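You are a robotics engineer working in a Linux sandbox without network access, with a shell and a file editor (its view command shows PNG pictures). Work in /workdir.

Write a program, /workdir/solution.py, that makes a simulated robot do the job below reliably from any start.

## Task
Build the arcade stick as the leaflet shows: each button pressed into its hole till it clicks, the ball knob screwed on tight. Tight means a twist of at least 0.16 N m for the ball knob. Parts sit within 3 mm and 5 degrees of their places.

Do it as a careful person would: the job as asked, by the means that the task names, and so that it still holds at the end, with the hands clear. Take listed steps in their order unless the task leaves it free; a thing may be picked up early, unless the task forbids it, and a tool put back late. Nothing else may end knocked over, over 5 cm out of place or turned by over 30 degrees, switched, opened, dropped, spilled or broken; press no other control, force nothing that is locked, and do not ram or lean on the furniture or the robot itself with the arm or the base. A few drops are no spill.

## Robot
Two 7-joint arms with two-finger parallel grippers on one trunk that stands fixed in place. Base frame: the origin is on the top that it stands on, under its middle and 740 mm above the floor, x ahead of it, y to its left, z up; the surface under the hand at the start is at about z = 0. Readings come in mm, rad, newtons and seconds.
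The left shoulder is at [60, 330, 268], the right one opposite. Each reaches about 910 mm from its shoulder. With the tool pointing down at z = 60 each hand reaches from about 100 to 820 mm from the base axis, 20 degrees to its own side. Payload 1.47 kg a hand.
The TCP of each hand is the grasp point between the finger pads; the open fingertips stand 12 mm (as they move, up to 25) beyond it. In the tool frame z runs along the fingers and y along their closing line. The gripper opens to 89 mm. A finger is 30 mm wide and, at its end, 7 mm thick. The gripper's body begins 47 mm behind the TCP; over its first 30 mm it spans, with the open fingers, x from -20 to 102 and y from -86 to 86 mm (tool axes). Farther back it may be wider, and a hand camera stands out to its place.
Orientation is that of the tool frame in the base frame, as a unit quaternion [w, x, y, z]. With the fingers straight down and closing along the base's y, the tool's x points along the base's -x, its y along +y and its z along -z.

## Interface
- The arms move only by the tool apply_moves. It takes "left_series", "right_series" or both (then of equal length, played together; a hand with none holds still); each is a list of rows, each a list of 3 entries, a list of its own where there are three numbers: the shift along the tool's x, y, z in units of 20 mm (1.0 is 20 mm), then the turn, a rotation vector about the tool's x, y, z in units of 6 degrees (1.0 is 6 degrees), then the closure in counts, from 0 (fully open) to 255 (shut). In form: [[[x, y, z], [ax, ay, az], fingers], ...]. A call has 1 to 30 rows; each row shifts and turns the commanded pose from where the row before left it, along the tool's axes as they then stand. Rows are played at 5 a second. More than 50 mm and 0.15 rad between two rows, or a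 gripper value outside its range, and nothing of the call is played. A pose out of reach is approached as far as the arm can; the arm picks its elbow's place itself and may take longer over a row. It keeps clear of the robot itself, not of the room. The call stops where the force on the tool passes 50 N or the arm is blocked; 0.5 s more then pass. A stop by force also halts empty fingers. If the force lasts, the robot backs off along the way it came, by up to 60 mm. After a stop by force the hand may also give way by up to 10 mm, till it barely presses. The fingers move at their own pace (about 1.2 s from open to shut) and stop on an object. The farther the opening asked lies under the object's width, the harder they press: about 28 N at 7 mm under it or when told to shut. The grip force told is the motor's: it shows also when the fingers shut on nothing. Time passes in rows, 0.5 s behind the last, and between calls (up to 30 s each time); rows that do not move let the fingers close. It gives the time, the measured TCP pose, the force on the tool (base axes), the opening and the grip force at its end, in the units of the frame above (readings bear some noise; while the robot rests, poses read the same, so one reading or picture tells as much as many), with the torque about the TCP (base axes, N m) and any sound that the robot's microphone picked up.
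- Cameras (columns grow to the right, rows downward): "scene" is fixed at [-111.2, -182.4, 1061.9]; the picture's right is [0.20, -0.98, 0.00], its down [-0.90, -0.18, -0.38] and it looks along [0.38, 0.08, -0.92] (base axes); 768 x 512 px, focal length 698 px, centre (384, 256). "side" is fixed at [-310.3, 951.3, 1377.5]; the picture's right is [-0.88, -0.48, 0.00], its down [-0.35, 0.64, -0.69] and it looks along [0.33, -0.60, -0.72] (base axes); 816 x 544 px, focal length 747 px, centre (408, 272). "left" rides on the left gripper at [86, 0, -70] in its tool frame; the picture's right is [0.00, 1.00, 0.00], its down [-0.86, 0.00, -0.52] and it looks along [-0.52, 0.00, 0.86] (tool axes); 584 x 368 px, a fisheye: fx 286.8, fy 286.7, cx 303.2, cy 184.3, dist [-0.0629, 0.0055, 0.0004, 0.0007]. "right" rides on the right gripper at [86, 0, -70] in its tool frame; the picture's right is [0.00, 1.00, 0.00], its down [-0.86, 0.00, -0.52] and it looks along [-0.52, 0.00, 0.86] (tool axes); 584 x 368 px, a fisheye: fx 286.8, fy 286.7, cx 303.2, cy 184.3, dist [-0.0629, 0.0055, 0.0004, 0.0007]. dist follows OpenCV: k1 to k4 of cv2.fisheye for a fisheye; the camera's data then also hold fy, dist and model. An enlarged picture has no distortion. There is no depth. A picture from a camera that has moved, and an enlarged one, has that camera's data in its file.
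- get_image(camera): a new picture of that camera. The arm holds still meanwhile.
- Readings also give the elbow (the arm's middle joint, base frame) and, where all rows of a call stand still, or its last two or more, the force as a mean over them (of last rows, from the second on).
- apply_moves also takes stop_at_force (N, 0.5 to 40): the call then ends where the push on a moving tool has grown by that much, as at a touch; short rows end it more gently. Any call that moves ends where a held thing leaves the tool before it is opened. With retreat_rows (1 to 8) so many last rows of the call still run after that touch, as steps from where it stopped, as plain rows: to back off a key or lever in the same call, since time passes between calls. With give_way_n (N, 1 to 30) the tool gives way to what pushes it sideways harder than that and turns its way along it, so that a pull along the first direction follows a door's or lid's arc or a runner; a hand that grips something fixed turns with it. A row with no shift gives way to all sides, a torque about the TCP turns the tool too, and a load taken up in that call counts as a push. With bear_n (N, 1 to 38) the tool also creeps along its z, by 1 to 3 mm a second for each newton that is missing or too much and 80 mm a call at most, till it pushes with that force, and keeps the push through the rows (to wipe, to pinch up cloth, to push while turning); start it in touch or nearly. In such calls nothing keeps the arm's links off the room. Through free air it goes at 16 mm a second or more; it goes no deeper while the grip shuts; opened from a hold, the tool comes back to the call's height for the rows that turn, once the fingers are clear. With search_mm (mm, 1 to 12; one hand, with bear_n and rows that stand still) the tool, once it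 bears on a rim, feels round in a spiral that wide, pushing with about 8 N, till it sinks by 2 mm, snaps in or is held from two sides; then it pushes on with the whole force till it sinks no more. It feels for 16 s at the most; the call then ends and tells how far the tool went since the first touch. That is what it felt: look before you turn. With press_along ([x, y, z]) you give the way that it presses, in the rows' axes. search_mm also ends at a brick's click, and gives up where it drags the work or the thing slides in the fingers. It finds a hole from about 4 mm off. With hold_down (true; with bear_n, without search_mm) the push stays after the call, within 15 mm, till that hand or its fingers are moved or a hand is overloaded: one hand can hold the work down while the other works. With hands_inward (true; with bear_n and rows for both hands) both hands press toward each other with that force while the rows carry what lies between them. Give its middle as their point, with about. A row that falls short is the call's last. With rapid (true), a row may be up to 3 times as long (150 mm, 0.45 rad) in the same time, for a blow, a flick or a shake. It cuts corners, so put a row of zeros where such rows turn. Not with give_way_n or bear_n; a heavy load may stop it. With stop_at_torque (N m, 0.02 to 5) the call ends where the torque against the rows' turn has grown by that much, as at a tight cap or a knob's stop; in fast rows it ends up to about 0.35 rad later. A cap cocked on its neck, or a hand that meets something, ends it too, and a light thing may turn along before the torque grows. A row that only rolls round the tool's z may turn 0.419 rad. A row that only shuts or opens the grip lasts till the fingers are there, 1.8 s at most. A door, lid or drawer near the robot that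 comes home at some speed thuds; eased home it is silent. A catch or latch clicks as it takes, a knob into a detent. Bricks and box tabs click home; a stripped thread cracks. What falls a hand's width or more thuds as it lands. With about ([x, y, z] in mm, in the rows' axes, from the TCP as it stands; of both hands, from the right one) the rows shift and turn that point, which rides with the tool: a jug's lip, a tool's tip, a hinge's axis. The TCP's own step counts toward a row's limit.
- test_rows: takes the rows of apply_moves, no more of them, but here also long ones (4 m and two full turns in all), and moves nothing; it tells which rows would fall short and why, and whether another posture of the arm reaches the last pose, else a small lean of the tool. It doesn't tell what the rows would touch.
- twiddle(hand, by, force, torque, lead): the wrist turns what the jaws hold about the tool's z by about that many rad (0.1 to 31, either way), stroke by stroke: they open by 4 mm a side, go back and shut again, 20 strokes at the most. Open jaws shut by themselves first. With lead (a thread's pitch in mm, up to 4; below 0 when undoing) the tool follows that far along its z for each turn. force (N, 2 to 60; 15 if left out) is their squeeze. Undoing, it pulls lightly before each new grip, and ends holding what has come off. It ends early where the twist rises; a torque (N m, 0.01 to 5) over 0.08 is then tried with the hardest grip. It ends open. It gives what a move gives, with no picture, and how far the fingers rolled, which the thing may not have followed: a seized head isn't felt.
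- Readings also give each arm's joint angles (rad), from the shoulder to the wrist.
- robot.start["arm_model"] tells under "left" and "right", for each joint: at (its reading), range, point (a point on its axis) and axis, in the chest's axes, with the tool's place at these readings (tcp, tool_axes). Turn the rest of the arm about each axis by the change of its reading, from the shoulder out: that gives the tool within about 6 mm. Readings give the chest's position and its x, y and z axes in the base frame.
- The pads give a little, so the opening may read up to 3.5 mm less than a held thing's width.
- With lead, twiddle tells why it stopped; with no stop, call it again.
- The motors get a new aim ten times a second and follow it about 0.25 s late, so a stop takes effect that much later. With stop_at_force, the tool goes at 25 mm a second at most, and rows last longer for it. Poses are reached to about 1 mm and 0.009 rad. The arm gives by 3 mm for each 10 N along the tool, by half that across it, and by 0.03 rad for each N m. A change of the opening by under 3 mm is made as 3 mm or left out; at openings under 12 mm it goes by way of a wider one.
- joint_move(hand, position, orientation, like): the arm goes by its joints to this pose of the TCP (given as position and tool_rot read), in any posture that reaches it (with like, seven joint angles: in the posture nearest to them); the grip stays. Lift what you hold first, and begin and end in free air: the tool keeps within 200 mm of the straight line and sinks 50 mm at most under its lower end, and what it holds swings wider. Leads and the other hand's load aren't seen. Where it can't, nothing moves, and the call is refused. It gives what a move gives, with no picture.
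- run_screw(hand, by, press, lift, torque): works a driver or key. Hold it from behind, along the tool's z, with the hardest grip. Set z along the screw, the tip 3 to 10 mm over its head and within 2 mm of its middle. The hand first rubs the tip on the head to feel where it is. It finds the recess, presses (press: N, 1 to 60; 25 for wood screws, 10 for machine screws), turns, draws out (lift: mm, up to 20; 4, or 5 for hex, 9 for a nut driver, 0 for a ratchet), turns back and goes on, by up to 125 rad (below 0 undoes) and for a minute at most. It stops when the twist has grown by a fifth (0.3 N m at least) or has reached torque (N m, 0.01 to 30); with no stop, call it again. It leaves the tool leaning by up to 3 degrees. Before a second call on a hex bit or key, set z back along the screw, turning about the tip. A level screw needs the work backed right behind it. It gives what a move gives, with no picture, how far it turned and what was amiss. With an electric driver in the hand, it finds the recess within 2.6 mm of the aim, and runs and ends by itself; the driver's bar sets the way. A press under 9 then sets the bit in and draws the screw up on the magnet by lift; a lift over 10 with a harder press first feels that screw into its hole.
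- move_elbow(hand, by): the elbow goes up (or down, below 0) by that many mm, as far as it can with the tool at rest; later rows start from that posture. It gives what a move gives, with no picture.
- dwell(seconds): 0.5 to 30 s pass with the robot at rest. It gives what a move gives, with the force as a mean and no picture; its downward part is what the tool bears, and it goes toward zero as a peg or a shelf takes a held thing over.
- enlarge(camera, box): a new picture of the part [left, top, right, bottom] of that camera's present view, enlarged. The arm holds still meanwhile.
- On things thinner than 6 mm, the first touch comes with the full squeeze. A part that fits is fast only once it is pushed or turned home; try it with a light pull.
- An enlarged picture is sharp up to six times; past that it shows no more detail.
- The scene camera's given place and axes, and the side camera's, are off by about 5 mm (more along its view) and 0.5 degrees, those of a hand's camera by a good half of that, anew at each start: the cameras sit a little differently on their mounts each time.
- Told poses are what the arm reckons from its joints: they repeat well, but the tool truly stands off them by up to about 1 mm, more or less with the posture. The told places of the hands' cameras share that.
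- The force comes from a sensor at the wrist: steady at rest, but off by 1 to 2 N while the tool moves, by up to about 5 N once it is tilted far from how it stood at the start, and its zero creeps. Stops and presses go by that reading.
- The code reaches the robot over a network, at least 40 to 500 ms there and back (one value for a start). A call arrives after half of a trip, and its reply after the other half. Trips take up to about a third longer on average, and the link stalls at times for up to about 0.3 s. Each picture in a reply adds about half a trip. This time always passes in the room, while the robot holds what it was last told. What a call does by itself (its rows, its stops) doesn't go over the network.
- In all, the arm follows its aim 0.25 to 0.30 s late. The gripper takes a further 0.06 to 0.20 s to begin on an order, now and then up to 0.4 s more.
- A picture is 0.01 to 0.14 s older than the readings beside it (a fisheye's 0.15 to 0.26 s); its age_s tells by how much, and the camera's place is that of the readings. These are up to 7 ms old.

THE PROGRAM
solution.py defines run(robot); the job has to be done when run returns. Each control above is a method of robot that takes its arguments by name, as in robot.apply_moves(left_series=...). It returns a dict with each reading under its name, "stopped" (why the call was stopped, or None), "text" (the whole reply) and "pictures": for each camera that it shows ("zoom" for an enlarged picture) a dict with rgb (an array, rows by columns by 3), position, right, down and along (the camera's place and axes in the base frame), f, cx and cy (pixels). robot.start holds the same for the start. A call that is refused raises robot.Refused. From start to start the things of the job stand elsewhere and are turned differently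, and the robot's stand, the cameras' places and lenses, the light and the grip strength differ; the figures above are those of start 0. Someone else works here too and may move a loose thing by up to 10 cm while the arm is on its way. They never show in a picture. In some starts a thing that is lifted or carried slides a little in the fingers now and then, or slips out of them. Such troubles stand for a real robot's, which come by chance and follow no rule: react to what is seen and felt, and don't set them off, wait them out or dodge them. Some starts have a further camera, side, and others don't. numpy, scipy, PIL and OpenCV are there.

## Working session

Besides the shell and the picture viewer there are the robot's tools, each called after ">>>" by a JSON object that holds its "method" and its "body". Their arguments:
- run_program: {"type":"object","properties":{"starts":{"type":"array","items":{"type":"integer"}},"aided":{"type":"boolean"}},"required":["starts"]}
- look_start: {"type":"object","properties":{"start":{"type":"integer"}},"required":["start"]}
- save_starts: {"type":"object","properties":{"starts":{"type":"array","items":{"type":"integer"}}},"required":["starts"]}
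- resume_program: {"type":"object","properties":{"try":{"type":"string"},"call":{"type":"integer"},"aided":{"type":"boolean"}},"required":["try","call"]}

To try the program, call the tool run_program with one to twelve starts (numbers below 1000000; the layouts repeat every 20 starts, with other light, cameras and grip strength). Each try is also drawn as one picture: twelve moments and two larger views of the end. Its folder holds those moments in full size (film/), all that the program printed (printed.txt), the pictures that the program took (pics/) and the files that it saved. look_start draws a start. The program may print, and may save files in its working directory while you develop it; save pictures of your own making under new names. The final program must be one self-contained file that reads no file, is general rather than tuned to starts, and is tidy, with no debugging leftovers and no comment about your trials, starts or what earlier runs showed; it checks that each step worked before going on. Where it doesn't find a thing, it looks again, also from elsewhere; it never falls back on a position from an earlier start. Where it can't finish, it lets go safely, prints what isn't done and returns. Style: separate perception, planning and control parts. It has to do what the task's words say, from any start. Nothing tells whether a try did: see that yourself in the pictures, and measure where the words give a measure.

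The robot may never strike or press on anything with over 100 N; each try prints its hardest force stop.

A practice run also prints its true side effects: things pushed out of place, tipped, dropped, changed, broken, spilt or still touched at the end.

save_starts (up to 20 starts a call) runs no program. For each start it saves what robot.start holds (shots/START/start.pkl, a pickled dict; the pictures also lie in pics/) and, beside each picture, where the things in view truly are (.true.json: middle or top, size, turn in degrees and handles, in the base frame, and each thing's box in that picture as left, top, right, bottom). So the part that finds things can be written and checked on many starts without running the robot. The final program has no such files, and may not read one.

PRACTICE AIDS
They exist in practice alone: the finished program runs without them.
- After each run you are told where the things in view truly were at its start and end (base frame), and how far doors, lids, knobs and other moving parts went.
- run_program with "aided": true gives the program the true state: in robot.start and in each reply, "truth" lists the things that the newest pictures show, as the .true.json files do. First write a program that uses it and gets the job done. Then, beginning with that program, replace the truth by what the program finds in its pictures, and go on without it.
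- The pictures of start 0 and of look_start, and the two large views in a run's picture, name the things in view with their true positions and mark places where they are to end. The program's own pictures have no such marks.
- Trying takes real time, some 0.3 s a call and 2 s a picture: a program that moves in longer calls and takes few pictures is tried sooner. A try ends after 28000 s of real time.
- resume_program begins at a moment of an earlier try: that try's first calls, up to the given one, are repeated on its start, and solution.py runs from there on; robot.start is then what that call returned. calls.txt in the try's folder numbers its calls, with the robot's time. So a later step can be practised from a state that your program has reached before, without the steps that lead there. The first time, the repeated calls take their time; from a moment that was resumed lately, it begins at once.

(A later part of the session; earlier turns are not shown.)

```bash
cd /workdir && cat src/40_arm.py src/50_job.py
```

```text
# =============================================================================
# Control
# =============================================================================

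SETTLING = 0.5              # seconds till the arm rests and the camera shows it


class Arm:
    """One arm with its gripper and camera.  It keeps track of the commanded pose,
    since every row is a step from it."""

    GAPS = (0.0, 7.9, 18.7, 36.7, 54.0, 72.0, FULL_GAP)
    COUNTS = (252, 230, 200, 150, 100, 50, 0)
    SHUT = 255
    GIVE = np.array([0.15, 0.15, 0.3])      # mm per newton, tool axes

    def __init__(self, robot, side):
        self.robot = robot
        self.side = side
        self.model = ArmModel(robot.start, side)
        self.reply = robot.start
        self.lens = {key: value for key, value in robot.start["pictures"][side].items() if key != "rgb"}
        self.picture_size = np.array(robot.start["pictures"][side]["rgb"].shape[1::-1])
        self.mount = np.zeros(6)
        self.white = np.ones(3)
        self.aim = self.pose
        self.clicks = 0
        self.set_gap(self.gap)

    # ---- readings

    def reading(self, name):
        return np.asarray(self.reply[f"{self.side}_{name}"], float)

    @property
    def pose(self):
        return Pose(self.reading("position"),
                    Rotation.from_quat(np.roll(self.reading("tool_rot"), -1)).as_matrix())

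    @property
    def gap(self):
        return float(self.reading("finger_gap"))

    @property
    def force(self):
        return self.reading("mean force" if f"{self.side}_mean force" in self.reply else "force")

    @property
    def holding(self):
        return self.counts == self.SHUT and self.gap > 5.0

    # ---- calls

    def _take(self, reply):
        """Takes in a reply.  Returns whether the call ran to its end."""
        self.reply = reply
        self.clicks += "snap" in (reply.get("heard") or "")
        return not reply["stopped"] and "out of reach" not in reply["text"]

    def _row(self, shift=np.zeros(3)):
        return [(shift / 20.0).tolist(), [0.0, 0.0, 0.0], int(self.counts)]

    def _rows(self, by, step):
        count = max(1, int(np.ceil(np.linalg.norm(by) / step)))
        return [self._row(self.aim.axes.T @ by / count)] * count

    def _play(self, rows, **options):
        return self._take(self.robot.apply_moves(**{f"{self.side}_series": rows}, **options))

    def _adopt_pose(self, share=1.0):
        """Brings the commanded pose into line with the readings, wholly or in part."""
        pose = self.pose
        told = pose.position - pose.axes @ (self.GIVE * (pose.axes.T @ self.force))
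        self.aim = Pose(self.aim.position + share * (told - self.aim.position),
                        turn(share * turn_vector(pose.axes @ self.aim.axes.T)) @ self.aim.axes)

    # ---- motion

    def shift(self, by, step=30.0, **options):
        """Moves in a straight line.  Returns whether it got to the end."""
        rows = self._rows(by, step) + [self._row()] * 2
        for first in range(0, len(rows), 30):
            if not self._play(rows[first:first + 30], **options):
                self._adopt_pose()
                return False
        self.aim = self.aim.moved(by)
        if np.linalg.norm(self.force) < 2.5:
            self._adopt_pose(0.4)
        return True

    def go_to(self, position, step=30.0):
        if not self.shift(position - self.aim.position, step):
            raise Trouble("the arm was stopped on its way")

    def rise_to(self, z):
        """Goes straight up, slowly at first, and on after a stop for a part that slipped out."""
        for height, step in ((min(z, self.aim.position[2] + 24.0), 12.0), (z, 30.0), (z, 30.0)):
            if height > self.aim.position[2] + 2.0:
                self.shift(at_height(self.aim.position, height) - self.aim.position, step)
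        if z > self.aim.position[2] + 2.0:
            raise Trouble("the arm was stopped on its way up")

    def travel(self, goal, height=TRAVEL_Z):
        """Goes over the work to a pose, or to above it where that is lower than the way
        or too near the shoulder."""
        self.rise_to(height)
        goal = goal.at_z(max(height, goal.position[2]))
        try:
            self._cross(goal, height)
        except NoWay:
            self._cross(goal.moved(30.0 * UP), height)
        self._take(self.robot.dwell(seconds=SETTLING))

    def _cross(self, goal, height):
        goal = self.model.raised_to_reach(goal)
        if goal is None:
            raise NoWay("a place is out of reach")
        spare = min(self.aim.position[2], goal.position[2], height + 30.0) - height
        for pose in self.model.way(self.reading("joint angles"), goal, spare + 5.0):
            self._swing(pose)

    def _swing(self, goal):
        try:
            reply = self.robot.joint_move(hand=self.side, position=goal.position.tolist(),
                                          orientation=np.roll(Rotation.from_matrix(goal.axes).as_quat(), 1).tolist(),
                                          like=self.model.posture(goal).tolist())
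        except self.robot.Refused as refusal:
            raise NoWay("the arm has no way to a place") from refusal
        if not self._take(reply):
            self._adopt_pose()
            raise Trouble("the arm was stopped on its way")
        self.aim = goal

    def hover(self, goal, height=TRAVEL_Z):
        """Travels to above a pose.  Returns whether it got there and can go straight down to it."""
        if self.model.posture(goal) is None:
            return False
        try:
            self.travel(goal, height)
        except NoWay:
            return False
        rows = self._rows(goal.position - self.aim.position, 40.0)
        return "fall short" not in self.robot.test_rows(**{f"{self.side}_series": rows})["text"]

    def line_up(self, point, goal):
        """Corrects the arm's play till a point of the tool frame stands over a goal."""
        for _ in range(4):
            error = goal - self.pose.to_base(point)
            if np.linalg.norm(error[:2]) < 0.25 or not self.shift(error):
                break

    def lower(self, by, touch, step=3.0):
        """Goes down till it meets something.  Returns whether the way was free."""
        return by <= 0.0 or self.shift(-by * UP, step, stop_at_force=touch)

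    def feel(self, push, width):
        """Bears down and feels round for a way in."""
        self._play([self._row()] * 3, bear_n=push, search_mm=width, press_along=(-UP @ self.aim.axes).tolist())
        self._adopt_pose()

    def twist(self, by):
        """Screws on what the fingers hold and lets go.  Returns whether it is tight."""
        self._take(self.robot.twiddle(hand=self.side, by=by, force=20.0, torque=TIGHT, lead=THREAD_PITCH))
        self._adopt_pose()
        self.set_gap(self.gap)
        return "torque asked" in (self.reply["stopped"] or "")

    def set_gap(self, gap):
        """Sets the opening that goes with the next rows."""
        self.counts = int(round(np.interp(gap, self.GAPS, self.COUNTS))) if gap > 0 else self.SHUT

    def fingers(self, gap):
        before = self.counts
        self.set_gap(gap)
        if self.counts != before and not self._play([self._row()]):
            self._adopt_pose()

    # ---- camera

    def look(self):
        return View(self.robot.get_image(camera=self.side)["pictures"][self.side], self.mount, self.white)

    def zoom(self, middle, radius):
        """An enlarged picture of a ball of space."""
        axes = self.pose.axes @ turn([0.0, -np.radians(CAMERA_PITCH), 0.0])
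        camera = View({**self.lens, "position": self.pose.to_base(CAMERA_PLACE),
                       "right": axes[:, 1], "down": -axes[:, 0], "along": axes[:, 2]}, self.mount)
        half = camera.focal[0] * np.arcsin(min(0.8, radius / np.linalg.norm(middle - camera.origin)))
        half = float(np.clip(half, 24.0, self.picture_size[1] / 2 - 1))
        centre = np.clip(camera.project(middle), half, self.picture_size - half)
        box = [int(value) for value in (*(centre - half), *(centre + half))]
        return View(self.robot.enlarge(camera=self.side, box=box)["pictures"]["zoom"], self.mount, self.white)
# =============================================================================
# The job
# =============================================================================

ATTEMPTS = 6


class Job:
    """Works through the leaflet with one arm at a time; the other waits at its side."""

    def __init__(self, robot):
        self.arms = {side: Arm(robot, side) for side in INWARD}
        self.arm = None
        self.case = None
        self.holders = {}
        self.done = []
        self.astray = False     # whether the part of this step may have been left on the case
        self.failed = []        # grasps of this step that came to nothing
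        self.held = None        # the part between the fingers, in the tool frame
        self.first_ball = None  # the ball as it was first seen, on its peg
        self.gone = {side: set() for side in INWARD}    # kinds of which a side seems to have no more

    def use(self, side):
        for arm in self.arms.values():
            if arm.side != side and self.arm in (arm, None):
                arm.travel(parking_pose(arm.side))
        self.arm = self.arms[side]
        self.arm.fingers(FULL_GAP)
        return self.arm

    def fitted_parts(self):
        return [standing(step.kind, self.case.to_base(step.place), step.home_z) for step in self.done]

    def surroundings(self, spots=()):
        return Surroundings(self.case, [holder for holder in self.holders.values() if holder],
                            posts_of(self.fitted_parts()) + posts_of(spots, 12.0))

    # ---- looking

    def look_for_case(self):
        for pose in case_lookouts(self.arm.side):
            self.arm.travel(pose)
            case = find_case(self.arm.look())
            if case:
                return case
        return None

    def survey(self):
        """Finds the case and calibrates both hand cameras on its panel."""
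        for side in self.arms:
            self.use(side)
            self.case = self.case or self.look_for_case()
            if self.case:
                break
        else:
            raise Trouble("the case was not found")
        for side in sorted(self.arms, key=lambda side: side != self.arm.side):
            self.calibrate_camera(side)

    def calibrate_camera(self, side):
        arm = self.use(side)
        for _ in range(3):
            pictures = []
            for pose in calibration_poses(side, self.case):
                arm.travel(pose)
                pictures.append(arm.zoom(self.case.to_base(HOLES.mean(axis=0)), 80.0).picture)
            mount, case, error = calibrate(pictures, self.case)
            note("calib", side, mount.tolist(), case, error)
            if error < 0.2:
                arm.mount, self.case = mount, case
                arm.white = panel_white([View(picture, mount) for picture in pictures], case)
                return
            self.case = self.look_for_case() or self.case
        raise Trouble("the panel was not seen clearly")

    def case_is_in_place(self, place):
        """Looks at the panel round a place and takes over any small shift of the case."""
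        view = self.arm.zoom(self.case.to_base(place), 48.0)
        case = refine_case(view, self.case, range(len(self.done), len(HOLES)))
        note("refined", case and case.to_base(place) - self.case.to_base(place))
        self.case = case or self.case
        return case is not None

    def follow_case(self):
        """Looks whether the case has been moved."""
        case = self.look_for_case()
        if case and np.abs(case.to_base(HOLES) - self.case.to_base(HOLES)).max() > 6.0:
            note("CASE MOVED", case)
            self.case = case

    def close_views(self, place):
        views = []
        for pose in close_looks(self.arm.side, place, self.case):
            self.arm.travel(pose)
            views.append(self.arm.zoom(place, 45.0))
        return views

    def find(self, kind):
        """A loose part of a kind and what stands round it."""
        for side in sorted(self.arms, key=lambda side: (kind in self.gone[side], side != self.arm.side)):
            self.use(side)
            for pose in part_lookouts(side, self.case, self.astray):
                found = self.find_from(pose, kind)
                if found:
                    return found
        raise Trouble(f"no loose {kind.name} was found")

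    def find_from(self, lookout, kind):
        side, fitted = self.arm.side, self.fitted_parts()
        self.arm.travel(lookout)
        view = self.arm.look()
        self.holders[side] = find_holder(view, self.case) or self.holders.get(side)
        spots = [Part(other, place, UP) for other in (*BUTTONS.values(), SLEEVE, WASHER, BALL)
                 for place in spot_parts(view, other, self.case, fitted)]
        likely = [spot.middle for spot in spots if spot.kind is kind and within_reach(side, spot.middle, self.case)]
        for place in sorted(likely[:3], key=lambda place: not (self.astray and self.case.covers(place))):
            try:
                part = locate_part(self.close_views(place), kind, place, self.case, fitted)
            except NoWay:
                continue
            if part and all(np.linalg.norm(part.middle - other.middle) > 8.0 for other in fitted):
                return part, neighbours_of(part, spots, self.case)
        return None

    def find_on_place(self, step):
        """The step's part, if it is in its hole or on the shaft."""
        self.arm.fingers(FULL_GAP)
        views = self.close_views(self.case.to_base(step.place, step.home_z + step.kind.height / 2))
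        return locate_on_place(views, step, self.case, self.fitted_parts())

    # ---- handling

    def pick(self, part, neighbours=()):
        for grasp in grasp_options(self.arm.side, part, self.surroundings(neighbours), self.failed):
            self.arm.fingers(grasp.opening)
            if self.arm.hover(grasp.pose):
                break
        else:
            raise Trouble(f"the fingers have no room round the {part.kind.name}")
        self.failed.append(grasp)
        self.close_on(grasp)
        self.failed.pop()

    def close_on(self, grasp):
        arm, kind = self.arm, grasp.part.kind
        note("grasp", grasp.pose.position, heading_of(grasp.pose.axes), angle_between(grasp.pose.axes[:, 2], -UP), grasp.overlap(grasp.pose), grasp.cost)
        above, tip = grasp.pose.moved(35.0 * UP), np.array([0.0, 0.0, 20.0])
        arm.go_to(above.position)
        arm.line_up(tip, above.to_base(tip))
        if not arm.lower(arm.pose.position[2] - grasp.pose.position[2], touch=4.0, step=5.0):
            arm.shift(arm.pose.position + 2.0 * UP - arm.aim.position)
            note("MET", grasp.overlap(arm.pose))
            if grasp.overlap(arm.pose) < min(1.0, grasp.overlap(grasp.pose) - 2.0):
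                raise Trouble(f"the fingers met something on the way down to the {kind.name}")
        if lies_flat(grasp.part):
            arm.lower(8.0, touch=3.0, step=1.0)
        arm.fingers(0.0)
        note("gripped", arm.gap, arm.pose.position - grasp.pose.position, arm.force)
        if not (arm.holding and -9.0 < arm.gap - grasp.width < 3.0):
            raise Trouble(f"the fingers missed the {kind.name}")
        self.held = gripped(grasp.part, arm.pose)

    def check_grip(self):
        if not self.arm.holding:
            raise Trouble(f"the {self.held.kind.name} slipped out")

    def held_foot_z(self):
        return self.arm.pose.to_base(self.held.foot)[2]

    def carrying_height(self, pose):
        """The height at which the TCP takes the held part over the work to a pose."""
        return CARRY_Z + max(tool.position[2] - lowest_point(self.held, tool, self.arm.gap)
                             for tool in (pose, self.arm.pose))

    def release(self):
        self.arm.fingers(self.arm.gap + 11.0)
        self.held = None
        self.arm.rise_to(TRAVEL_Z)

    def put_down(self):
        """Puts the held part on the bare panel, as near to upright as the hand can turn it, and returns it."""
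        arm, self.astray = self.arm, True
        poses = putting_down_poses(arm.side, self.held, arm.gap, self.surroundings())
        pose = next((pose for pose in poses if arm.hover(pose, self.carrying_height(pose))), None)
        self.check_grip()
        if pose is None:
            raise Trouble(f"the {self.held.kind.name} can't be put down")
        note("put down", pose.position, heading_of(pose.axes), angle_between(pose.axes[:, 2], -UP), self.held.carried_by(pose).tilt)
        arm.go_to(pose.position + 14.0 * UP)
        arm.lower(15.0, touch=2.5, step=1.5)
        note("  touched at", arm.pose.position - pose.position)
        part = self.held.carried_by(arm.pose)
        self.release()
        return part

    def with_axis(self, ball, left):
        """The ball with its axis, as its bore shows or as it was left there; None if that is not known."""
        self.first_ball = self.first_ball or ball
        if ball.tilt > 0.0 or np.linalg.norm(self.first_ball.middle - ball.middle) < 4.0:
            return ball
        if left and np.linalg.norm(left.middle - ball.middle) < 10.0:
            return ball if left.tilt < RIGHTING else Part(BALL, ball.middle, left.axis)
        return None

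    def fetch(self, kind):
        """Takes a loose part upright into the fingers, standing it up first if it has fallen.
        A ball that hides its bore is rolled over till the bore is seen."""
        left = None
        for count in range(8):
            seen, neighbours = self.find(kind)
            known = self.with_axis(seen, left) if kind is BALL else seen
            part = known or Part(kind, seen.middle, yaw(40.0 * (count % 3 - 1) - INWARD[self.arm.side])[:, 0])
            self.pick(part, neighbours)
            if ready_to_fit(part, self.held):
                return
            put = self.put_down()
            left = put if known else None
        raise Trouble(f"the {kind.name} did not stand up")

    def let_go(self):
        """Frees the hand after a trouble."""
        try:
            if self.held and self.arm.holding:
                self.put_down()
        except Trouble:
            if self.arm.holding:
                self.arm.lower(self.arm.pose.position[2] - 20.0, touch=3.0)
        if self.arm.counts == Arm.SHUT:
            self.arm.fingers(self.arm.gap + 11.0)
        self.held = None
        self.arm.rise_to(TRAVEL_Z)

    # ---- fitting

    def aim_at(self, step):
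        """Brings the held part over its place, and sees how it lies in the fingers and where the place is."""
        arm = self.arm
        for _ in range(2):
            pose = carrying_pose(self.held, self.case.to_base(step.place, CARRY_Z), INWARD[arm.side])
            arm.travel(pose, self.carrying_height(pose))
            self.check_grip()
            if self.case_is_in_place(step.place):
                break
            self.follow_case()
        else:
            raise Trouble(f"the place for the {step.kind.name} was not seen")
        expected = self.held.carried_by(arm.pose)
        seen = locate_held(arm.zoom(expected.middle, 36.0), expected, arm.pose, arm.gap)
        if seen is None:
            raise Trouble(f"the {step.kind.name} has turned in the fingers")
        self.held = gripped(seen, arm.pose)

    def enter(self, step):
        """Starts the held part into its hole or onto the shaft."""
        arm = self.arm
        for attempt in range(4):
            self.aim_at(step)
            above = self.case.to_base(step.place, step.rim_z + 7.0)
            arm.go_to(arm.aim.position + above - arm.pose.to_base(self.held.foot), step=15.0)
            arm.line_up(self.held.foot, above)
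            arm.lower(self.held_foot_z() - step.entered_z + 4.0, touch=3.0)
            self.check_grip()
            note("lowered", arm.pose.to_base(self.held.foot) - self.case.to_base(step.place, 0.0), arm.force)
            if attempt > 0 and self.held_foot_z() > step.entered_z + 0.5:
                arm.feel(6.0, 3.0)
                self.check_grip()
                note("FELT", self.held_foot_z(), arm.reply["stopped"])
            if self.held_foot_z() < step.entered_z:
                return
        raise Trouble(f"the {step.kind.name} did not find its way")

    def slide_down(self, step):
        """Lowers the entered part as far as the fingers can go with it, and lets it go."""
        arm = self.arm
        floor = SEATED_Z + step.kind.height if is_button(step.kind) else PANEL_Z
        travel = min(self.held_foot_z() - step.home_z, finger_points(arm.pose, arm.gap)[:, 2].min() - floor) - 1.5
        free = arm.lower(travel, touch=12.0 if is_button(step.kind) else 8.0, step=2.0)
        note("slid", free, self.held_foot_z(), arm.force)
        if not free and step.kind is SLEEVE and arm.holding and self.held_foot_z() > step.home_z + 8.0:
            arm.feel(6.0, 2.0)
            note("FELT", self.held_foot_z(), arm.reply["stopped"])
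        self.release()

    def press_home(self, step, button):
        """Presses a button that sits in its hole with the shut fingers till it clicks."""
        arm, clicks = self.arm, self.arm.clicks
        tip = np.array([0.0, 0.0, fingertip_reach(0.0)])
        above = self.case.to_base(step.place, button.foot[2] + step.kind.height + 6.0)
        arm.fingers(0.0)
        arm.go_to(arm.aim.position + above - arm.pose.to_base(tip))
        arm.line_up(tip, above)
        arm.lower(9.0, touch=3.0, step=1.5)
        rest = arm.force[2]
        for depth in (7.0,) + (3.0,) * 12:
            pressed = arm.shift(-depth * UP, step=1.5)
            standing_out = arm.pose.to_base(tip)[2] - step.home_z - step.kind.height
            if arm.clicks > clicks or not pressed or arm.force[2] - rest > 34.0 or standing_out < -4.0:
                break
        note("pressed", arm.clicks - clicks, arm.force, standing_out)
        arm.rise_to(TRAVEL_Z)
        if not -3.0 < standing_out < (2.5 if arm.clicks > clicks else 1.0):
            raise Trouble(f"the {step.kind.name} did not click in")

    def centre_on(self, step):
        """Takes a new grip of the ball on its thread if the wrist would not turn it about its middle."""
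        arm = self.arm
        ball = standing(step.kind, self.case.to_base(step.place), self.held_foot_z())
        off = self.held.grip_point - [0.0, 0.0, fingertip_reach(arm.gap) - step.kind.overlap]
        note("off centre", off, angle_between(arm.pose.axes[:, 2], -UP))
        if abs(off[0]) > 1.5 or off[2] > 5.0 or angle_between(arm.pose.axes[:, 2], -UP) > 2.0:
            self.release()
            self.pick(ball)

    def screw_on(self, step):
        """Turns the held ball till it is tight, and tries that once more."""
        self.centre_on(step)
        self.held = None
        tight = any(self.arm.twist(20.0) for _ in range(5)) and self.arm.twist(1.0)
        note("twisted", tight, self.arm.reply["stopped"])
        self.arm.rise_to(self.arm.aim.position[2] + 50.0)
        if not tight:
            raise Trouble(f"the {step.kind.name} did not come tight")

    def fit(self, step):
        """One go at a step.  After a trouble the part may have fallen into its place."""
        part = self.find_on_place(step) if self.astray else None
        if part is None:
            self.fetch(step.kind)
            self.enter(step)
        elif step.kind is BALL or not (is_button(step.kind) or is_home(part, step)):
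            self.pick(part)
        if self.held:
            (self.screw_on if step.kind is BALL else self.slide_down)(step)
            part = self.find_on_place(step)
        if part and is_button(step.kind):
            self.press_home(step, part)
        elif not part or not is_home(part, step):
            raise Trouble(f"the {step.kind.name} is not in its place")

    def do_step(self, step):
        self.astray, self.failed = False, []
        for attempt in range(ATTEMPTS):
            try:
                if attempt:
                    self.let_go()
                    self.follow_case()
                self.fit(step)
            except Trouble as trouble:
                note("TROUBLE", str(trouble))
                self.astray = True
                if attempt == ATTEMPTS - 1:
                    raise
            else:
                self.done.append(step)
                self.gone[self.arm.side].add(step.kind)
                note("DONE", step.kind.name)
                return

    def build(self):
        self.survey()
        for step in STEPS:
            self.do_step(step)

    def withdraw(self):
        if self.arm:
            self.let_go()
            self.arm.travel(parking_pose(self.arm.side))


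def run(robot):
    job = Job(robot)
    for stage in (job.build, job.withdraw):
        try:
            stage()
        except (Trouble, robot.Refused) as trouble:
            print("Stopped:", trouble)
    left = [step.kind.name for step in STEPS[len(job.done):]]
    print("Not done: " + ", ".join(left) if left else "The arcade stick is built.")
```

```bash
cd /workdir && cat src/20_view.py src/22_case.py src/24_parts.py
```

```text
# =============================================================================
# Perception: cameras
# =============================================================================

class View:
    """A picture and its camera.  The mount is the camera's offset from its told
    place: a shift (mm) and a turn (rad) in the camera's own axes.  White is the
    panel's colour in this camera."""

    def __init__(self, picture, mount=np.zeros(6), white=np.ones(3)):
        self.picture = picture
        self.white = white
        self.rgb = picture.get("rgb")
        told = np.column_stack([picture["right"], picture["down"], picture["along"]])
        self.origin = np.asarray(picture["position"], float) + told @ mount[:3]
        self.axes = told @ turn(mount[3:])
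        self.focal = np.array([picture["f"], picture.get("fy", picture["f"])], float)
        self.centre = np.array([picture["cx"], picture["cy"]], float) - 0.5
        self.fisheye = picture["dist"] if picture.get("model") == "fisheye" else None

    def _bend(self, angle):
        return angle * (1 + sum(k * angle ** (2 * n + 2) for n, k in enumerate(self.fisheye)))

    def project(self, points):
        local = (np.asarray(points, float) - self.origin) @ self.axes
        if self.fisheye is None:
            scale = 1.0 / np.maximum(local[..., 2], 1e-3)
        else:
            radius = np.maximum(np.hypot(local[..., 0], local[..., 1]), 1e-9)
            scale = self._bend(np.arctan2(radius, local[..., 2])) / radius
        return local[..., :2] * scale[..., None] * self.focal + self.centre

    def rays(self, pixels):
        flat = (np.asarray(pixels, float) - self.centre) / self.focal
        depth = np.ones(flat.shape[:-1])
        if self.fisheye is not None:
            bent = np.maximum(np.linalg.norm(flat, axis=-1), 1e-9)
            angle = bent.copy()
            for _ in range(8):
                angle += bent - self._bend(angle)
            depth = bent / np.tan(angle)
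        return unit(np.concatenate([flat, depth[..., None]], axis=-1)) @ self.axes.T

    def on_level(self, pixels, z):
        rays = self.rays(pixels)
        return self.origin + rays * (z - self.origin[2]) / np.minimum(rays[..., 2:], -1e-3)

    def sample(self, channel, points):
        """Values of a one-channel image where the points are seen; NaN outside it."""
        pixels = self.project(points)
        return map_coordinates(channel, [pixels[..., 1], pixels[..., 0]], order=1, cval=np.nan)

    def grey(self):
        return gaussian_filter(self.rgb.mean(axis=2), 0.8)

    def balanced(self, image=None, blur=1.0):
        image = self.rgb if image is None else image
        return cv2.GaussianBlur((image / self.white).astype(np.float32), (0, 0), blur)

    def scale_at(self, point):
        """Pixels per mm."""
        return self.focal[0] / np.linalg.norm(point - self.origin)

    def hull_mask(self, solids):
        """The pixels that convex solids cover, each given by its corner points."""
        mask = np.zeros(self.rgb.shape[:2], np.uint8)
        for corners in solids:
            pixels = np.clip(self.project(corners), -3000, 3000)
            cv2.fillConvexPoly(mask, cv2.convexHull(np.round(pixels).astype(np.int32)), 1)
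        return mask

    def plan(self, z, low, high, step=1.0, image=None):
        """The level plane at z as a map (rows along x, columns along y), and where it is seen."""
        x, y = np.meshgrid(np.arange(low[0], high[0], step), np.arange(low[1], high[1], step),
                           indexing="ij")
        pixels = self.project(at_height(np.stack([x, y], axis=-1), z)).astype(np.float32)
        seen = np.all((pixels >= 0) & (pixels <= np.array(self.rgb.shape[1::-1]) - 1), axis=-1)
        image = self.rgb if image is None else image
        return cv2.remap(image, pixels[..., 0], pixels[..., 1], cv2.INTER_LINEAR), seen


def disc(radius):
    size = 2 * int(round(radius)) + 1
    return cv2.getStructuringElement(cv2.MORPH_ELLIPSE, (size, size))


def round_spots(mask, least, most):
    """Middles and radii of the largest circles that fit into a mask, the widest first."""
    depth = cv2.distanceTransform(mask.astype(np.uint8), cv2.DIST_L2, cv2.DIST_MASK_PRECISE)
    depth = cv2.GaussianBlur(depth, (0, 0), 1.5)
    cells = np.argwhere((depth >= least) & (depth == cv2.dilate(depth, disc(least))))
    spots = []
    for cell in sorted(cells, key=lambda cell: -depth[tuple(cell)]):
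        if all(np.linalg.norm(cell - other) > 1.5 * radius for other, radius in spots):
            spots.append((cell.astype(float), float(depth[tuple(cell)])))
    return [(cell, radius) for cell, radius in spots if radius <= most]
# =============================================================================
# Perception: the case
# =============================================================================

def hole_candidates(view, low, high):
    """Middles of dark or coloured spots of a hole's size that lie in a bright surface."""
    image, seen = view.plan(PANEL_Z, low, high)
    light = cv2.GaussianBlur(image.min(axis=2).astype(np.float32), (0, 0), 1.0)
    around = cv2.morphologyEx(light, cv2.MORPH_CLOSE, np.ones((45, 45), np.uint8))
    spots = round_spots((light < 0.6 * around) & seen, 10.0, 19.0)
    return np.array([cell + low for cell, _ in spots]).reshape(-1, 2)


def find_case(view):
    """The case as told by its pattern of holes, empty or filled, or None."""
    spots = hole_candidates(view, np.array([50.0, -650.0]), np.array([700.0, 650.0]))
    best = (np.inf, None)
    for first, second in itertools.permutations(spots, 2):
        if abs(np.linalg.norm(second - first) - 39.0) > 4.0:
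            continue
        heading = bearing(second - first)
        for hole in HOLES[::2]:
            case = Case(first - (yaw(heading)[:2, :2] @ hole), heading)
            apart = np.linalg.norm(case.to_base(HOLES)[:, None, :2] - spots, axis=2)
            matched = apart.min(axis=1) < 9.0
            if matched.sum() < 7:
                continue
            model, found = HOLES[matched], spots[apart.argmin(axis=1)[matched]]
            spread = (model - model.mean(axis=0)) @ [1, 1j], (found - found.mean(axis=0)) @ [1, 1j]
            fitted = float(np.degrees(np.angle(np.vdot(*spread))))
            case = Case(found.mean(axis=0) - yaw(fitted)[:2, :2] @ model.mean(axis=0), fitted)
            error = np.linalg.norm(case.to_base(model)[:, :2] - found, axis=1).mean()
            if error < 2.5 and error - matched.sum() < best[0]:
                best = (error - matched.sum(), case)
    return best[1]


def circle_profiles(view, channel, middle, radius, angles, reach):
    """Image values across a level circle: the points (angle by offset) and their values."""
    offsets = np.arange(-reach, reach + 0.01, 0.1)
    outward = np.column_stack([np.cos(angles), np.sin(angles), np.zeros(len(angles))])
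    points = middle + outward[:, None] * (radius + offsets)[None, :, None]
    values = view.sample(channel, points)
    seen = ~np.isnan(values).any(axis=1)
    return points[seen], gaussian_filter1d(values[seen], 2.0, axis=1)


def peaks(points, response):
    """The point of the highest response along each profile, refined between samples."""
    rows = np.arange(len(response))
    top = response[:, 1:-1].argmax(axis=1) + 1
    before, here, after = (response[rows, top + k] for k in (-1, 0, 1))
    shift = np.clip(0.5 * (before - after) / np.minimum(before - 2 * here + after, -1e-9), -1, 1)
    return points[rows, top] + shift[:, None] * (points[rows, top + 1] - points[rows, top]), here


def panel_marks(view, case, empty_holes, reach):
    """Pixels on the panel's circles, as rows of (u, v, circle's x, circle's y, radius).

    Of a hole only the half nearer the camera is used: the far half shows its wall."""
    grey = view.grey()
    marks = [np.zeros((0, 5))]
    circles = [(HOLES[index], HOLE_RADIUS) for index in empty_holes] + [(SHAFT, RING_RADIUS)]
    for place, radius in circles:
        middle = case.to_base(place)
        if radius == HOLE_RADIUS:
            angles = np.radians(bearing(view.origin - middle) + np.linspace(-90, 90, 36))
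        else:
            angles = np.radians(np.arange(0, 360, 3.0))
        points, values = circle_profiles(view, grey, middle, radius, angles, reach)
        if not len(points):
            continue
        if radius == HOLE_RADIUS:
            found, _ = peaks(points, np.gradient(values, axis=1))
            clear = values[:, 0] < 0.6 * values[:, -1]
        else:
            found, darkest = peaks(points, -values)
            clear = -darkest < 0.85 * np.minimum(values[:, 0], values[:, -1])
        pixels = view.project(found[clear])
        marks.append(np.column_stack([pixels, np.tile([*place, radius], (len(pixels), 1))]))
    return np.vstack(marks)


def mark_errors(view, case, marks, z=PANEL_Z):
    """How far the marks lie off their circles, in mm as seen from 200 mm away."""
    points = view.on_level(marks[:, :2], z)
    off = np.linalg.norm(case.to_local(points) - marks[:, 2:4], axis=1) - marks[:, 4]
    return off * 200.0 / np.linalg.norm(points - view.origin, axis=1)


def calibrate(pictures, case):
    """Finds a hand camera's mount and the case together from several views of the bare panel.

    Returns the mount, the case and the typical error that is left."""
    count = len(pictures)
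    scale = np.array([1.0, 1.0, 1.0, 0.003, 0.003, 0.003])

    def unpack(values):
        return (values[:6] * scale, Case(values[6:8], values[8]), PANEL_Z + values[9],
                values[10:].reshape(count, 3))

    def views_of(values):
        mount, _, z, wander = unpack(values)
        views = [View(picture, mount) for picture in pictures]
        for view, shift in zip(views, wander):
            view.origin = view.origin + shift + (PANEL_Z - z) * UP
        return views

    def errors(values, marks):
        _, seen_case, z, wander = unpack(values)
        fits = [mark_errors(view, seen_case, rows) / 0.4 for view, rows in zip(views_of(values), marks)]
        return np.concatenate(fits + [values[:6] / 3.0, [(z - PANEL_Z) / 0.4], wander.ravel() / 0.3])

    values = np.concatenate([np.zeros(6), case.middle, [case.heading], np.zeros(1 + 3 * count)])
    for reach in (9.0, 4.0, 1.5):
        marks = [panel_marks(view, unpack(values)[1], range(len(HOLES)), reach)
                 for view in views_of(values)]
        fit = least_squares(errors, values, args=(marks,), loss="soft_l1", max_nfev=30)
        values = fit.x
    enough = sum(len(rows) for rows in marks) > 120 * count
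    mount, case, _, _ = unpack(values)
    return mount, case, 0.4 * float(np.median(np.abs(fit.fun))) if enough else np.inf


def panel_white(views, case):
    """The panel's colour, scaled to a green of one."""
    between = case.to_base([(x, y) for x in np.linspace(-50, 55, 15) for y in (-18, -56, -96)])
    colours = np.vstack([np.column_stack([view.sample(view.rgb[..., k].astype(float), between)
                                          for k in range(3)]) for view in views])
    colours = colours[np.nan_to_num(colours[:, 1]) > np.nanmedian(colours[:, 1])]
    return np.median(colours / colours[:, 1:2], axis=0)


def refine_case(view, case, empty_holes):
    """The case shifted so that its circles fit this view, or None where they don't."""
    for reach in (6.0, 2.0):
        marks = panel_marks(view, case, empty_holes, reach)
        if len(marks) < 15:
            return None
        start = case

        def errors(values):
            moved = Case(start.middle + values[:2], start.heading + values[2])
            return np.append(mark_errors(view, moved, marks) / 0.3, values * [0.1, 0.1, 2.0])

        fit = least_squares(errors, np.zeros(3), loss="cauchy")
        case = Case(start.middle + fit.x[:2], start.heading + fit.x[2])
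    fitting = np.abs(mark_errors(view, case, marks)) < 0.5
    return case if fitting.sum() >= 15 and fitting.mean() > 0.55 else None
# =============================================================================
# Perception: the coloured parts
# =============================================================================

def colour_mask(image, colour):
    """Where a white-balanced image has one of the kit's colours."""
    hue, saturation, value = cv2.split(cv2.cvtColor(image / 255.0, cv2.COLOR_RGB2HSV))
    least = np.interp(wrap(hue), *COLOURS[colour], left=np.inf, right=np.inf)
    return (saturation > least) & (value > 0.07)


def find_holder(view, case):
    """The grey holder of parts, if the whole of it is in a wide view."""
    low, high = case.middle - [200.0, 450.0], case.middle + [200.0, 450.0]
    _, saturation, _ = cv2.split(cv2.cvtColor(view.balanced() / 255.0, cv2.COLOR_RGB2HSV))
    image, seen = view.plan(HOLDER_Z, low, high, image=saturation)
    beside = ~case.covers(np.moveaxis(np.indices(seen.shape), 0, -1) + low, 14.0)
    grey = cv2.morphologyEx(((image < 0.3) & seen & beside).astype(np.uint8), cv2.MORPH_OPEN, disc(2.0))
    for contour in cv2.findContours(grey, cv2.RETR_EXTERNAL, cv2.CHAIN_APPROX_NONE)[0]:
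        corners = cv2.boxPoints(cv2.minAreaRect(contour))[:, ::-1] + low
        long, short = sorted(np.diff(corners[:3], axis=0), key=np.linalg.norm, reverse=True)
        if np.abs(np.linalg.norm([long, short], axis=1) - 2 * HOLDER_HALF).max() < 10.0:
            return Holder(corners.mean(axis=0), bearing(long))
    return None


def look_alikes(kind, parts):
    """The solids of those parts that have the kind's colour."""
    return [solid for part in parts if part.kind.colour == kind.colour for solid in part.solids()]


def covered(view, solids):
    """The pixels of some solids, with a margin."""
    mask = np.zeros(view.rgb.shape[:2], np.uint8)
    for solid in solids:
        mask |= cv2.dilate(view.hull_mask([solid]), disc(0.8 * view.scale_at(solid.mean(axis=0))))
    return mask


def part_mask(view, kind, ignored):
    """A kind's colour in a view, apart from some ignored solids, with highlights filled in."""
    mask = (colour_mask(view.balanced(), kind.colour) & (covered(view, ignored) == 0)).astype(np.uint8)
    contours, _ = cv2.findContours(mask, cv2.RETR_EXTERNAL, cv2.CHAIN_APPROX_NONE)
    return cv2.drawContours(mask, contours, -1, 1, cv2.FILLED)


def fill_notches(mask, largest):
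    """Fills the notches that glare bites into compact patches up to some area."""
    for contour in cv2.findContours(mask, cv2.RETR_EXTERNAL, cv2.CHAIN_APPROX_NONE)[0]:
        hull = cv2.convexHull(contour)
        if cv2.contourArea(hull) < min(largest, 2.0 * cv2.contourArea(contour)):
            cv2.fillConvexPoly(mask, hull, 1)
    return mask


def spot_parts(view, kind, case, known=()):
    """Rough middles of what may be parts of a kind in a wide view."""
    if kind is WASHER:
        return spot_washers(view, case)
    low, high = case.middle - [330.0, 650.0], case.middle + [330.0, 650.0]
    level = 26.0
    mask, seen = view.plan(level, low, high, image=part_mask(view, kind, look_alikes(kind, known)) * 255)
    least, most = (3.2, 10.0) if kind is SLEEVE else (10.5, 25.0) if kind is BALL else (8.0, 25.0)
    places = []
    for cell, _ in round_spots(fill_notches(((mask > 127) & seen).astype(np.uint8), np.pi * most ** 2), least, most):
        place = at_height(cell + low, level)
        raised = view.on_level(view.project(place), PANEL_Z + 12.0)
        places.append(raised if case.covers(raised) else place)
    return places


def neighbours_of(part, spots, case):
    """The other spots that fingers have to mind.  Of dark rings only the clearest counts, if it is beside the case."""
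    rings = [spot for spot in spots if spot.kind is WASHER][:1]
    others = [spot for spot in spots if spot.kind is not WASHER] + [ring for ring in rings if not case.covers(ring.middle, 8.0)]
    return [spot for spot in others if np.linalg.norm((spot.middle - part.middle)[:2]) > 15.0]


def colour_ray(view, kind, near, ignored):
    """The ray through the middle of the kind's patch of colour nearest a point, or None."""
    scale = view.scale_at(near)
    contours, _ = cv2.findContours(cv2.morphologyEx(part_mask(view, kind, ignored), cv2.MORPH_OPEN, disc(scale)),
                                   cv2.RETR_EXTERNAL, cv2.CHAIN_APPROX_NONE)
    patches = [cv2.convexHull(contour) for contour in contours
               if cv2.contourArea(contour) > (kind.radius * scale) ** 2]
    if not patches:
        return None
    pixel = tuple(view.project(near).tolist())
    moments = cv2.moments(max(patches, key=lambda patch: cv2.pointPolygonTest(patch, pixel, True)))
    return view.rays(np.array([moments["m10"], moments["m01"]]) / moments["m00"])


def crossing(views, rays):
    """The point nearest to one ray from each view."""
    across = [np.eye(3) - np.outer(ray, ray) for ray in rays]
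    return np.linalg.solve(sum(across), sum(matrix @ view.origin for matrix, view in zip(across, views)))
```

```bash
cd /workdir && cat src/25_edges.py src/26_washer.py src/28_locate.py; cat tmp/dev.py; cat tmp/odd.py; cat tmp/ed.py
```

```text
# =============================================================================
# Perception: matching a part's outlines to edges of any colour
# =============================================================================

def outlines(view, part):
    """Points along the visible outlines of a part's pieces, and the outlines' normals in the picture."""
    camera_z = (view.origin - part.foot) @ part.axis
    gaps = [max(piece[0][0] - camera_z, camera_z - piece[-1][0]) for piece in part.kind.pieces]
    solids, nearer, points, normals = part.solids(), [], [], []
    for solid in (solids[index] for index in np.argsort(gaps)):
        pixels = view.project(solid).astype(np.float32)
        hull = cv2.convexHull(pixels, returnPoints=False)[:, 0]
        loop = np.append(hull, hull[0])
        run = np.append(0.0, np.cumsum(np.linalg.norm(np.diff(pixels[loop], axis=0), axis=1)))
        stops = np.arange(0.0, run[-1], 1.2 * view.scale_at(part.middle))
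        line = np.column_stack([np.interp(stops, run, values) for values in solid[loop].T])
        seen = view.project(line)
        along = unit(np.roll(seen, -1, axis=0) - np.roll(seen, 1, axis=0))
        bare = [all(cv2.pointPolygonTest(polygon, tuple(pixel), False) < 0 for polygon in nearer)
                for pixel in seen.tolist()]
        points.append(line[bare])
        normals.append(along[bare, ::-1] * [1.0, -1.0])
        nearer.append(pixels[hull])
    return np.vstack(points), np.vstack(normals).astype(np.float32)


class Edges:
    """The changes of colour in a view of a place, apart from those on some ignored solids."""

    def __init__(self, view, place, ignored=()):
        self.view = view
        self.scale = view.scale_at(place)
        self.image = np.log(view.balanced(blur=0.5) + 25.0)
        self.free = (covered(view, ignored) == 0).astype(np.float32)
        self.slopes = {}

    def support(self, part, shifts, blur):
        """For each shift of a part, how well edges follow its outlines: from 0 to 1."""
        if blur not in self.slopes:
            image = cv2.GaussianBlur(self.image, (0, 0), blur * self.scale) * np.float32(blur * self.scale)
            self.slopes[blur] = np.gradient(image, axis=(1, 0))
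        points, normals = outlines(self.view, part)
        pixels = self.view.project(points + shifts[:, None]).astype(np.float32)
        right, down, free = (cv2.remap(values, pixels, None, cv2.INTER_LINEAR)
                             for values in (*self.slopes[blur], self.free))
        across = np.linalg.norm(right * normals[:, :1] + down * normals[:, 1:], axis=-1)
        along = np.linalg.norm(right * normals[:, 1:] - down * normals[:, :1], axis=-1)
        strength = np.maximum(across - 1.5 * along, 0.0)
        return (free * strength / (strength + 0.04)).sum(axis=1) / np.maximum(free.sum(axis=1), 0.3 * len(points))


@dataclass
class Match:
    part: Part
    support: float


NO_MATCH = Match(None, 0.0)


def best_of(matches):
    return max(matches, key=lambda match: match.support)


def scan(edges, part, directions, reaches, step):
    """Tries a part at all shifts along some directions."""
    steps = [np.arange(-round(reach / step), round(reach / step) + 1) * step for reach in reaches]
    shifts = np.array(list(itertools.product(*steps))) @ directions
    support = np.mean([seen.support(part, shifts, max(0.55 * step, 0.2)) for seen in edges], axis=0)
    return Match(Part(part.kind, part.middle + shifts[support.argmax()], part.axis), float(support.max()))


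def match_part(edges, part, reaches, directions=np.eye(3)):
    """Shifts a part to where edges follow it best, first in coarse steps and then in fine ones."""
    part = scan(edges, part, directions, reaches, 0.7).part
    return scan(edges, part, directions, (1.0, 1.0, 1.0), 0.25)
# =============================================================================
# Perception: the washer
# =============================================================================

def washer_channel(view):
    """An image in which the washer is lower than the holder, the panel and the table:
    it is darker than all three and less blue than the holder."""
    image = np.log(view.balanced() + 4.0)
    return image.mean(axis=2) + np.clip(2.0 * (image[..., 2] - image[..., 0]), -0.3, 0.5)


def ring_response(image, step):
    """For each cell of a map, how well a dark ring of the washer's size fits round it."""
    reach = int(25.0 / step)
    x, y = np.mgrid[-reach:reach + 1, -reach:reach + 1] * step
    radius, sector = np.hypot(x, y), ((np.degrees(np.arctan2(y, x)) + 360.0) // 45.0) % 8

    def mean_over(region):
        return cv2.filter2D(image, -1, (region / region.sum()).astype(np.float32))

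    bore = mean_over(radius < 4.5)
    rings = [mean_over((radius > 10.0) & (radius < 16.5) & (sector == k)) for k in range(8)]
    rims = [mean_over((radius > 19.5) & (radius < 23.0) & (sector == k)) for k in range(8)]
    outer = np.sort(np.array(rims) - rings, axis=0)[1:4].mean(axis=0)
    return np.minimum(bore - np.max(rings, axis=0), outer)


def ring_places(view, z, low, high, step=1.0):
    """Places in a level plane where the washer may lie, each with its score."""
    image, seen = view.plan(z, low, high, step, washer_channel(view))
    whole = cv2.erode(seen.astype(np.uint8), disc(20.0 / step)) > 0
    response = ring_response(image, step) * whole
    cells = np.argwhere((response > 0.08) & (response == cv2.dilate(response, disc(15.0 / step))))
    return [(float(response[tuple(cell)]), at_height(low + cell * step, z)) for cell in cells]


def behind_fingers(view, place):
    right, down, along = (place - view.origin) @ view.axes
    return down > 0.12 * along and abs(right) > 0.28 * along


def spot_washers(view, case):
    low, high = case.middle - [330.0, 650.0], case.middle + [330.0, 650.0]
    found = [place for place in ring_places(view, 24.0, low, high) if not case.covers(place[1])]
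    found += [place for place in ring_places(view, PANEL_Z + 2.0, low, high) if case.covers(place[1])]
    return [place for _, place in sorted(found, key=lambda place: -place[0]) if not behind_fingers(view, place)][:5]


def shows_washer(view, part):
    """Whether a colourless ring is seen where a washer is thought to be,
    darker than its bore and than most of what is round it."""
    rim = part.solids()[0] - part.middle
    bore, face, outside = (view.sample(washer_channel(view), part.middle + share * rim) for share in (0.2, 0.75, 1.2))
    coloured = np.any([colour_mask(view.balanced(), colour) for colour in BUTTONS], axis=0).astype(float)
    note("washer", np.mean(outside - face > 0.1), np.mean(bore - face > 0.1))
    return (angle_between(part.axis, view.origin - part.middle) < 65.0
            and np.mean(outside - face > 0.1) > 0.6 and np.mean(bore - face > 0.1) > 0.4
            and np.mean(view.sample(coloured, part.middle + 0.6 * rim) > 0.5) < 0.4)
# =============================================================================
# Perception: where a part is
# =============================================================================

SUPPORTED = 0.42            # the least support of edges for a part to count as seen


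def settle_axis(edges, part):
    """Turns and shifts a fallen part to where edges follow it best."""
    for degrees, step, reach in ((8.0, 1.5, 9.0), (6.0, 1.0, 2.0), (4.0, 0.7, 1.4), (2.5, 0.7, 0.7), (1.5, 0.35, 0.7)):
        part = scan(edges, part, np.eye(3), [reach] * 3, step).part
        turns = np.array(list(itertools.product((-1.0, 0.0, 1.0), repeat=2))) @ swing(UP, part.axis).T[:2]
        part = best_of(scan(edges, Part(part.kind, part.middle, axis), np.eye(3), [step] * 3, step)
                       for axis in turn(np.radians(degrees) * turns) @ part.axis).part
    return match_part(edges, part, (0.0, 0.0, 0.0))


def match_fallen(edges, kind, middle):
    """A part with its axis any way round.  Each view on its own ranks the ways."""
    def rank(axis):
        return sum(scan([seen], Part(kind, middle, axis), seen.view.axes.T[:2], (9.0, 9.0), 1.5).support
                   for seen in edges)

    axes = [yaw(heading) @ turn([0.0, np.radians(tilt), 0.0]) @ UP
            for tilt in np.arange(12.0, 170.0 if is_button(kind) else 100.0 if kind is SLEEVE else 50.0, 12.0)
            for heading in np.arange(0.0, 360.0, 12.0 / np.sin(np.radians(tilt)))]
    distinct = []
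    for axis in sorted(axes, key=rank, reverse=True)[:60]:
        if all(angle_between(axis, other) > 20.0 for other in distinct):
            distinct.append(axis)
    return best_of(settle_axis(edges, Part(kind, middle, axis)) for axis in distinct[:8])


def find_bore(view, middle):
    """The darkest spot of the bore's size on the side of the ball that a view shows: how dark it is, and its direction."""
    degrees = np.moveaxis(np.mgrid[-78:79, -78:79], 0, -1)
    directions = turn(np.radians(at_height(degrees, 0.0)).reshape(-1, 3)) @ UP @ swing(UP, view.origin - middle).T
    light = view.sample(np.log(view.balanced()[..., 0] + 4.0), middle + BALL.radius * directions)
    dark = cv2.morphologyEx(np.nan_to_num(light, nan=6.0).reshape(degrees.shape[:2]), cv2.MORPH_BLACKHAT, disc(18.0))
    dark = cv2.filter2D(dark, -1, disc(12.0) / disc(12.0).sum()) * (np.linalg.norm(degrees, axis=-1) < 60.0)
    return float(dark.max()), directions[dark.argmax()]


def match_ball(edges, middle, resting):
    """The ball at any height.  Its axis is up unless the bore is seen."""
    free = match_part(edges, Part(BALL, middle, -UP), (4.0, 4.0, 6.0))
    match = free if free.support > resting.support + 0.05 else resting
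    bores = [find_bore(seen.view, match.part.middle) for seen in edges]
    note("bores", bores)
    toward_bore = [direction for darkness, direction in bores if darkness > 0.25]
    return Match(Part(BALL, match.part.middle, -unit(np.mean(toward_bore, axis=0)) if toward_bore else UP), match.support)


def match_resting(edges, kind, near, case):
    """A part that stands on one of its ends."""
    def match_at(level, axis):
        start = Part(kind, at_height(near, level + kind.height / 2), axis)
        match = match_part(edges, start, (reach, reach, 0.0))
        part = Part(kind, at_height(match.part.middle, start.middle[2]), axis)
        return Match(part, match.support) if case.covers(part.middle) == (part.middle[2] > 42.0) else NO_MATCH

    reach = 24.0 if kind is WASHER else 13.0
    return best_of([match_at(level, UP) for level in kind.levels]
                   + [match_at(level, -UP) for level in SURFACES if is_button(kind)])


def middle_by_colour(views, kind, near, known):
    rays = [colour_ray(view, kind, near, look_alikes(kind, known)) for view in views]
    if any(ray is None for ray in rays) or np.linalg.norm(crossing(views, rays) - near) > 60.0:
        return None
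    return crossing(views, rays)


def locate_part(views, kind, near, case, known):
    """A part's place and axis from close views from different sides, or None."""
    middle = near if kind is WASHER else middle_by_colour(views, kind, near, known)
    if middle is None:
        return None
    panel = np.clip(case.to_local(middle) + list(itertools.product((-70.0, 70.0), repeat=2)), -CASE_HALF, CASE_HALF)
    edges = [Edges(view, middle, [case.to_base(panel)] if middle[2] < 38.0 and not case.covers(middle) else [])
             for view in views]
    match = match_resting(edges, kind, middle, case)
    if kind is BALL:
        match = match_ball(edges, middle, match)
    elif match.support < (0.62 if kind is SLEEVE else 0.5):
        fallen = match_fallen(edges, kind, middle)
        match = fallen if fallen.support > match.support + 0.03 else match
        if kind is WASHER and not any(shows_washer(view, match.part) for view in views):
            match = NO_MATCH
    note("match", kind.name, match.support, match.part)
    return match.part if match.support > SUPPORTED else None


def locate_on_place(views, step, case, known):
    """A step's part where it stands in its hole or on the shaft, at any depth, or None."""
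    home = standing(step.kind, case.to_base(step.place), step.home_z)
    edges = [Edges(view, home.middle, [solid for part in known if step.kind is WASHER for solid in part.solids()])
             for view in views]
    match = best_of(match_part(edges, standing(step.kind, home.middle, z), (1.4, 1.4, 2.8))
                    for z in np.arange(step.home_z + 1.0, step.rim_z, 5.0))
    note("on place", step.kind.name, match.support, match.part.foot - home.foot)
    return match.part if match.support > SUPPORTED else None


def locate_held(view, expected, tool, gap):
    """A part between the fingers, which may have slid along their pads, or None."""
    edges = [Edges(view, expected.middle, finger_solids(tool, gap))]
    unmoved = match_part(edges, expected, (0.0, 0.0, 0.0), tool.axes.T)
    slid = match_part(edges, expected, (12.0, 0.7, 10.0), tool.axes.T)
    note("in hand", unmoved.support, slid.support, tool.axes.T @ (slid.part.middle - expected.middle))
    if max(slid.support, unmoved.support) < SUPPORTED:
        return None
    return slid.part if slid.support > unmoved.support + 0.08 else expected
import pickle as _pk, hashlib as _hl, copyreg as _cr, re as _re
_LOG=open('log.txt','w'); _S={'n':0,'t':0,'truth':{},'rec':[],'elbow':0,'press':''}
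def _fmt(x):
    if isinstance(x,np.ndarray): return str(np.round(x,2).tolist()).replace(' ','')
    if isinstance(x,(float,np.floating)): return str(round(float(x),2))
    if isinstance(x,Case): return f'Case({_fmt(x.middle)},{x.heading:.2f})'
    if isinstance(x,Part): return f'{x.kind.name}@{_fmt(x.foot)}ax{_fmt(x.axis)}'
    if isinstance(x,Kind): return x.name
    if isinstance(x,(tuple,list)): return '('+','.join(_fmt(y) for y in x)+')'
    return str(x)
def note(*a): print(f"#{_S['n']} {_S['t']:.0f}s",*[_fmt(x) for x in a],file=_LOG,flush=True)
log=note
def _plain(x):
    if isinstance(x,View): return ('View',{k:v for k,v in x.__dict__.items() if k in('white','origin','axes','focal','centre','fisheye')},_hl.md5(np.ascontiguousarray(x.rgb)).hexdigest())
    if isinstance(x,Kind): return ('Kind',x.name)
    if isinstance(x,Step): return ('Step',STEPS.index(x))
    if isinstance(x,Part): return ('Part',x.kind.name,x.middle,x.axis)
    if isinstance(x,Pose): return ('Pose',x.position,x.axes)
    if isinstance(x,Case): return ('Case',x.middle,x.heading)
    if isinstance(x,(list,tuple,range)): return [_plain(y) for y in x]
    return x
def _record(name):
    f=globals()[name]
    def g(*a):
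        _S['rec'].append(dict(f=name,n=_S['n'],args=_plain(a),truth=dict(_S['truth']))); return f(*a)
    globals()[name]=g
for _n in('locate_part','locate_held','refine_case','spot_parts','find_case','locate_on_place'):
    if _n in globals(): _record(_n)
def _truth(r,side):
    T=[t for t in r.get('truth') or [] if any(k in t['name'] for k in('button','knob','washer','shaft','case','holder'))]
    _S['truth']={'T':[(t['name'],t['centre'],t['tilt'],t['yaw']) for t in T]}
    return _S['truth']['T']
class _Spy:
    def __init__(s,r): s._r=r; s.start=r.start; s.Refused=r.Refused
    def __getattr__(s,k):
        f=getattr(s._r,k)
        def call(**kw):
            try: r=f(**kw)
            except s.Refused as e: note('  REFUSED',k,str(e)[:200]); raise
            _S['n']+=1; _S['t']=r.get('time',_S['t'])
            if r.get('stopped') and not ('stop_at_force' in kw and 'as was asked' in r['stopped']) and 'torque asked' not in r['stopped']: note('  STOP',k,r['stopped'][:160])
            if r.get('heard') and r.get('heard')!='snap': note('  HEARD',r['heard'])
            if 'out of reach' in r['text'] and k not in('test_rows','move_elbow'): note('  SHORT',[l[:120] for l in r['text'].split('\n') if 'reach' in l])
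            for l in r['text'].split('\n'):
                if ('leant' in l or 'hardest press' in l) and l!=_S['press']: _S['press']=l; note('  LEAN',l)
            if 'right_elbow' in r and _S['n']>6 and r['right_elbow'][1]<min(_S['elbow'],-440): _S['elbow']=r['right_elbow'][1]; note('  ELBOW',r['right_elbow'],r['right_position'])
            if 'truth' in r: _truth(r,None)
            return r
        return call
_run=run
def run(robot):
    try: _run(_Spy(robot))
    except Exception:
        import traceback; note(traceback.format_exc()); print('CRASH')
    _pk.dump(_S['rec'],open('rec.pkl','wb'))
import sys,glob,re
for run in sorted(r for p in sys.argv[1:] for r in glob.glob('/workdir/runs/'+p)):
    print('==',run.split('/')[-1])
    for l in open(run+'/log.txt'):
        w=l.split(); odd=re.search('TROUBLE|STOP|HEARD|SHORT|LEAN|REFUSED|FELT|put down|CASE|Traceback|Error|SABOT|GAVE|DONE',l)
        if 'ELBOW' in l and float(l.split(',')[1])<-475: odd=1
        m=re.search(r'in hand ([\d.]+) ([\d.]+)',l)
        if m and (float(m[2])>float(m[1])+.05 or float(m[2])<.55): odd=1
        m=re.search(r'(match|on place) [a-z ]+ ([\d.]+) ',l)
        if m and float(m[2])<.54: odd=1
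        if 'match' in l and 'ax[0.0,0.0,1.0]' not in l: odd=1
        if 'slid False' in l or 'pressed 0' in l or 'refined None' in l: odd=1
        m=re.search(r'calib .* ([\d.]+)$',l)
        if m and float(m[1])>.08: odd=1
        if odd: print(l.rstrip()[:170])
def sub(p,a,b):
    p='/workdir/src/'+p; s=open(p).read(); assert s.count(a)==1,(p,a,s.count(a)); open(p,'w').write(s.replace(a,b))
def between(p,a,b,new):
    p='/workdir/src/'+p; s=open(p).read(); assert s.count(a)==1,(p,a,s.count(a)); i=s.index(a); j=s.index(b,i) if b else len(s); open(p,'w').write(s[:i]+new+s[j:])
```

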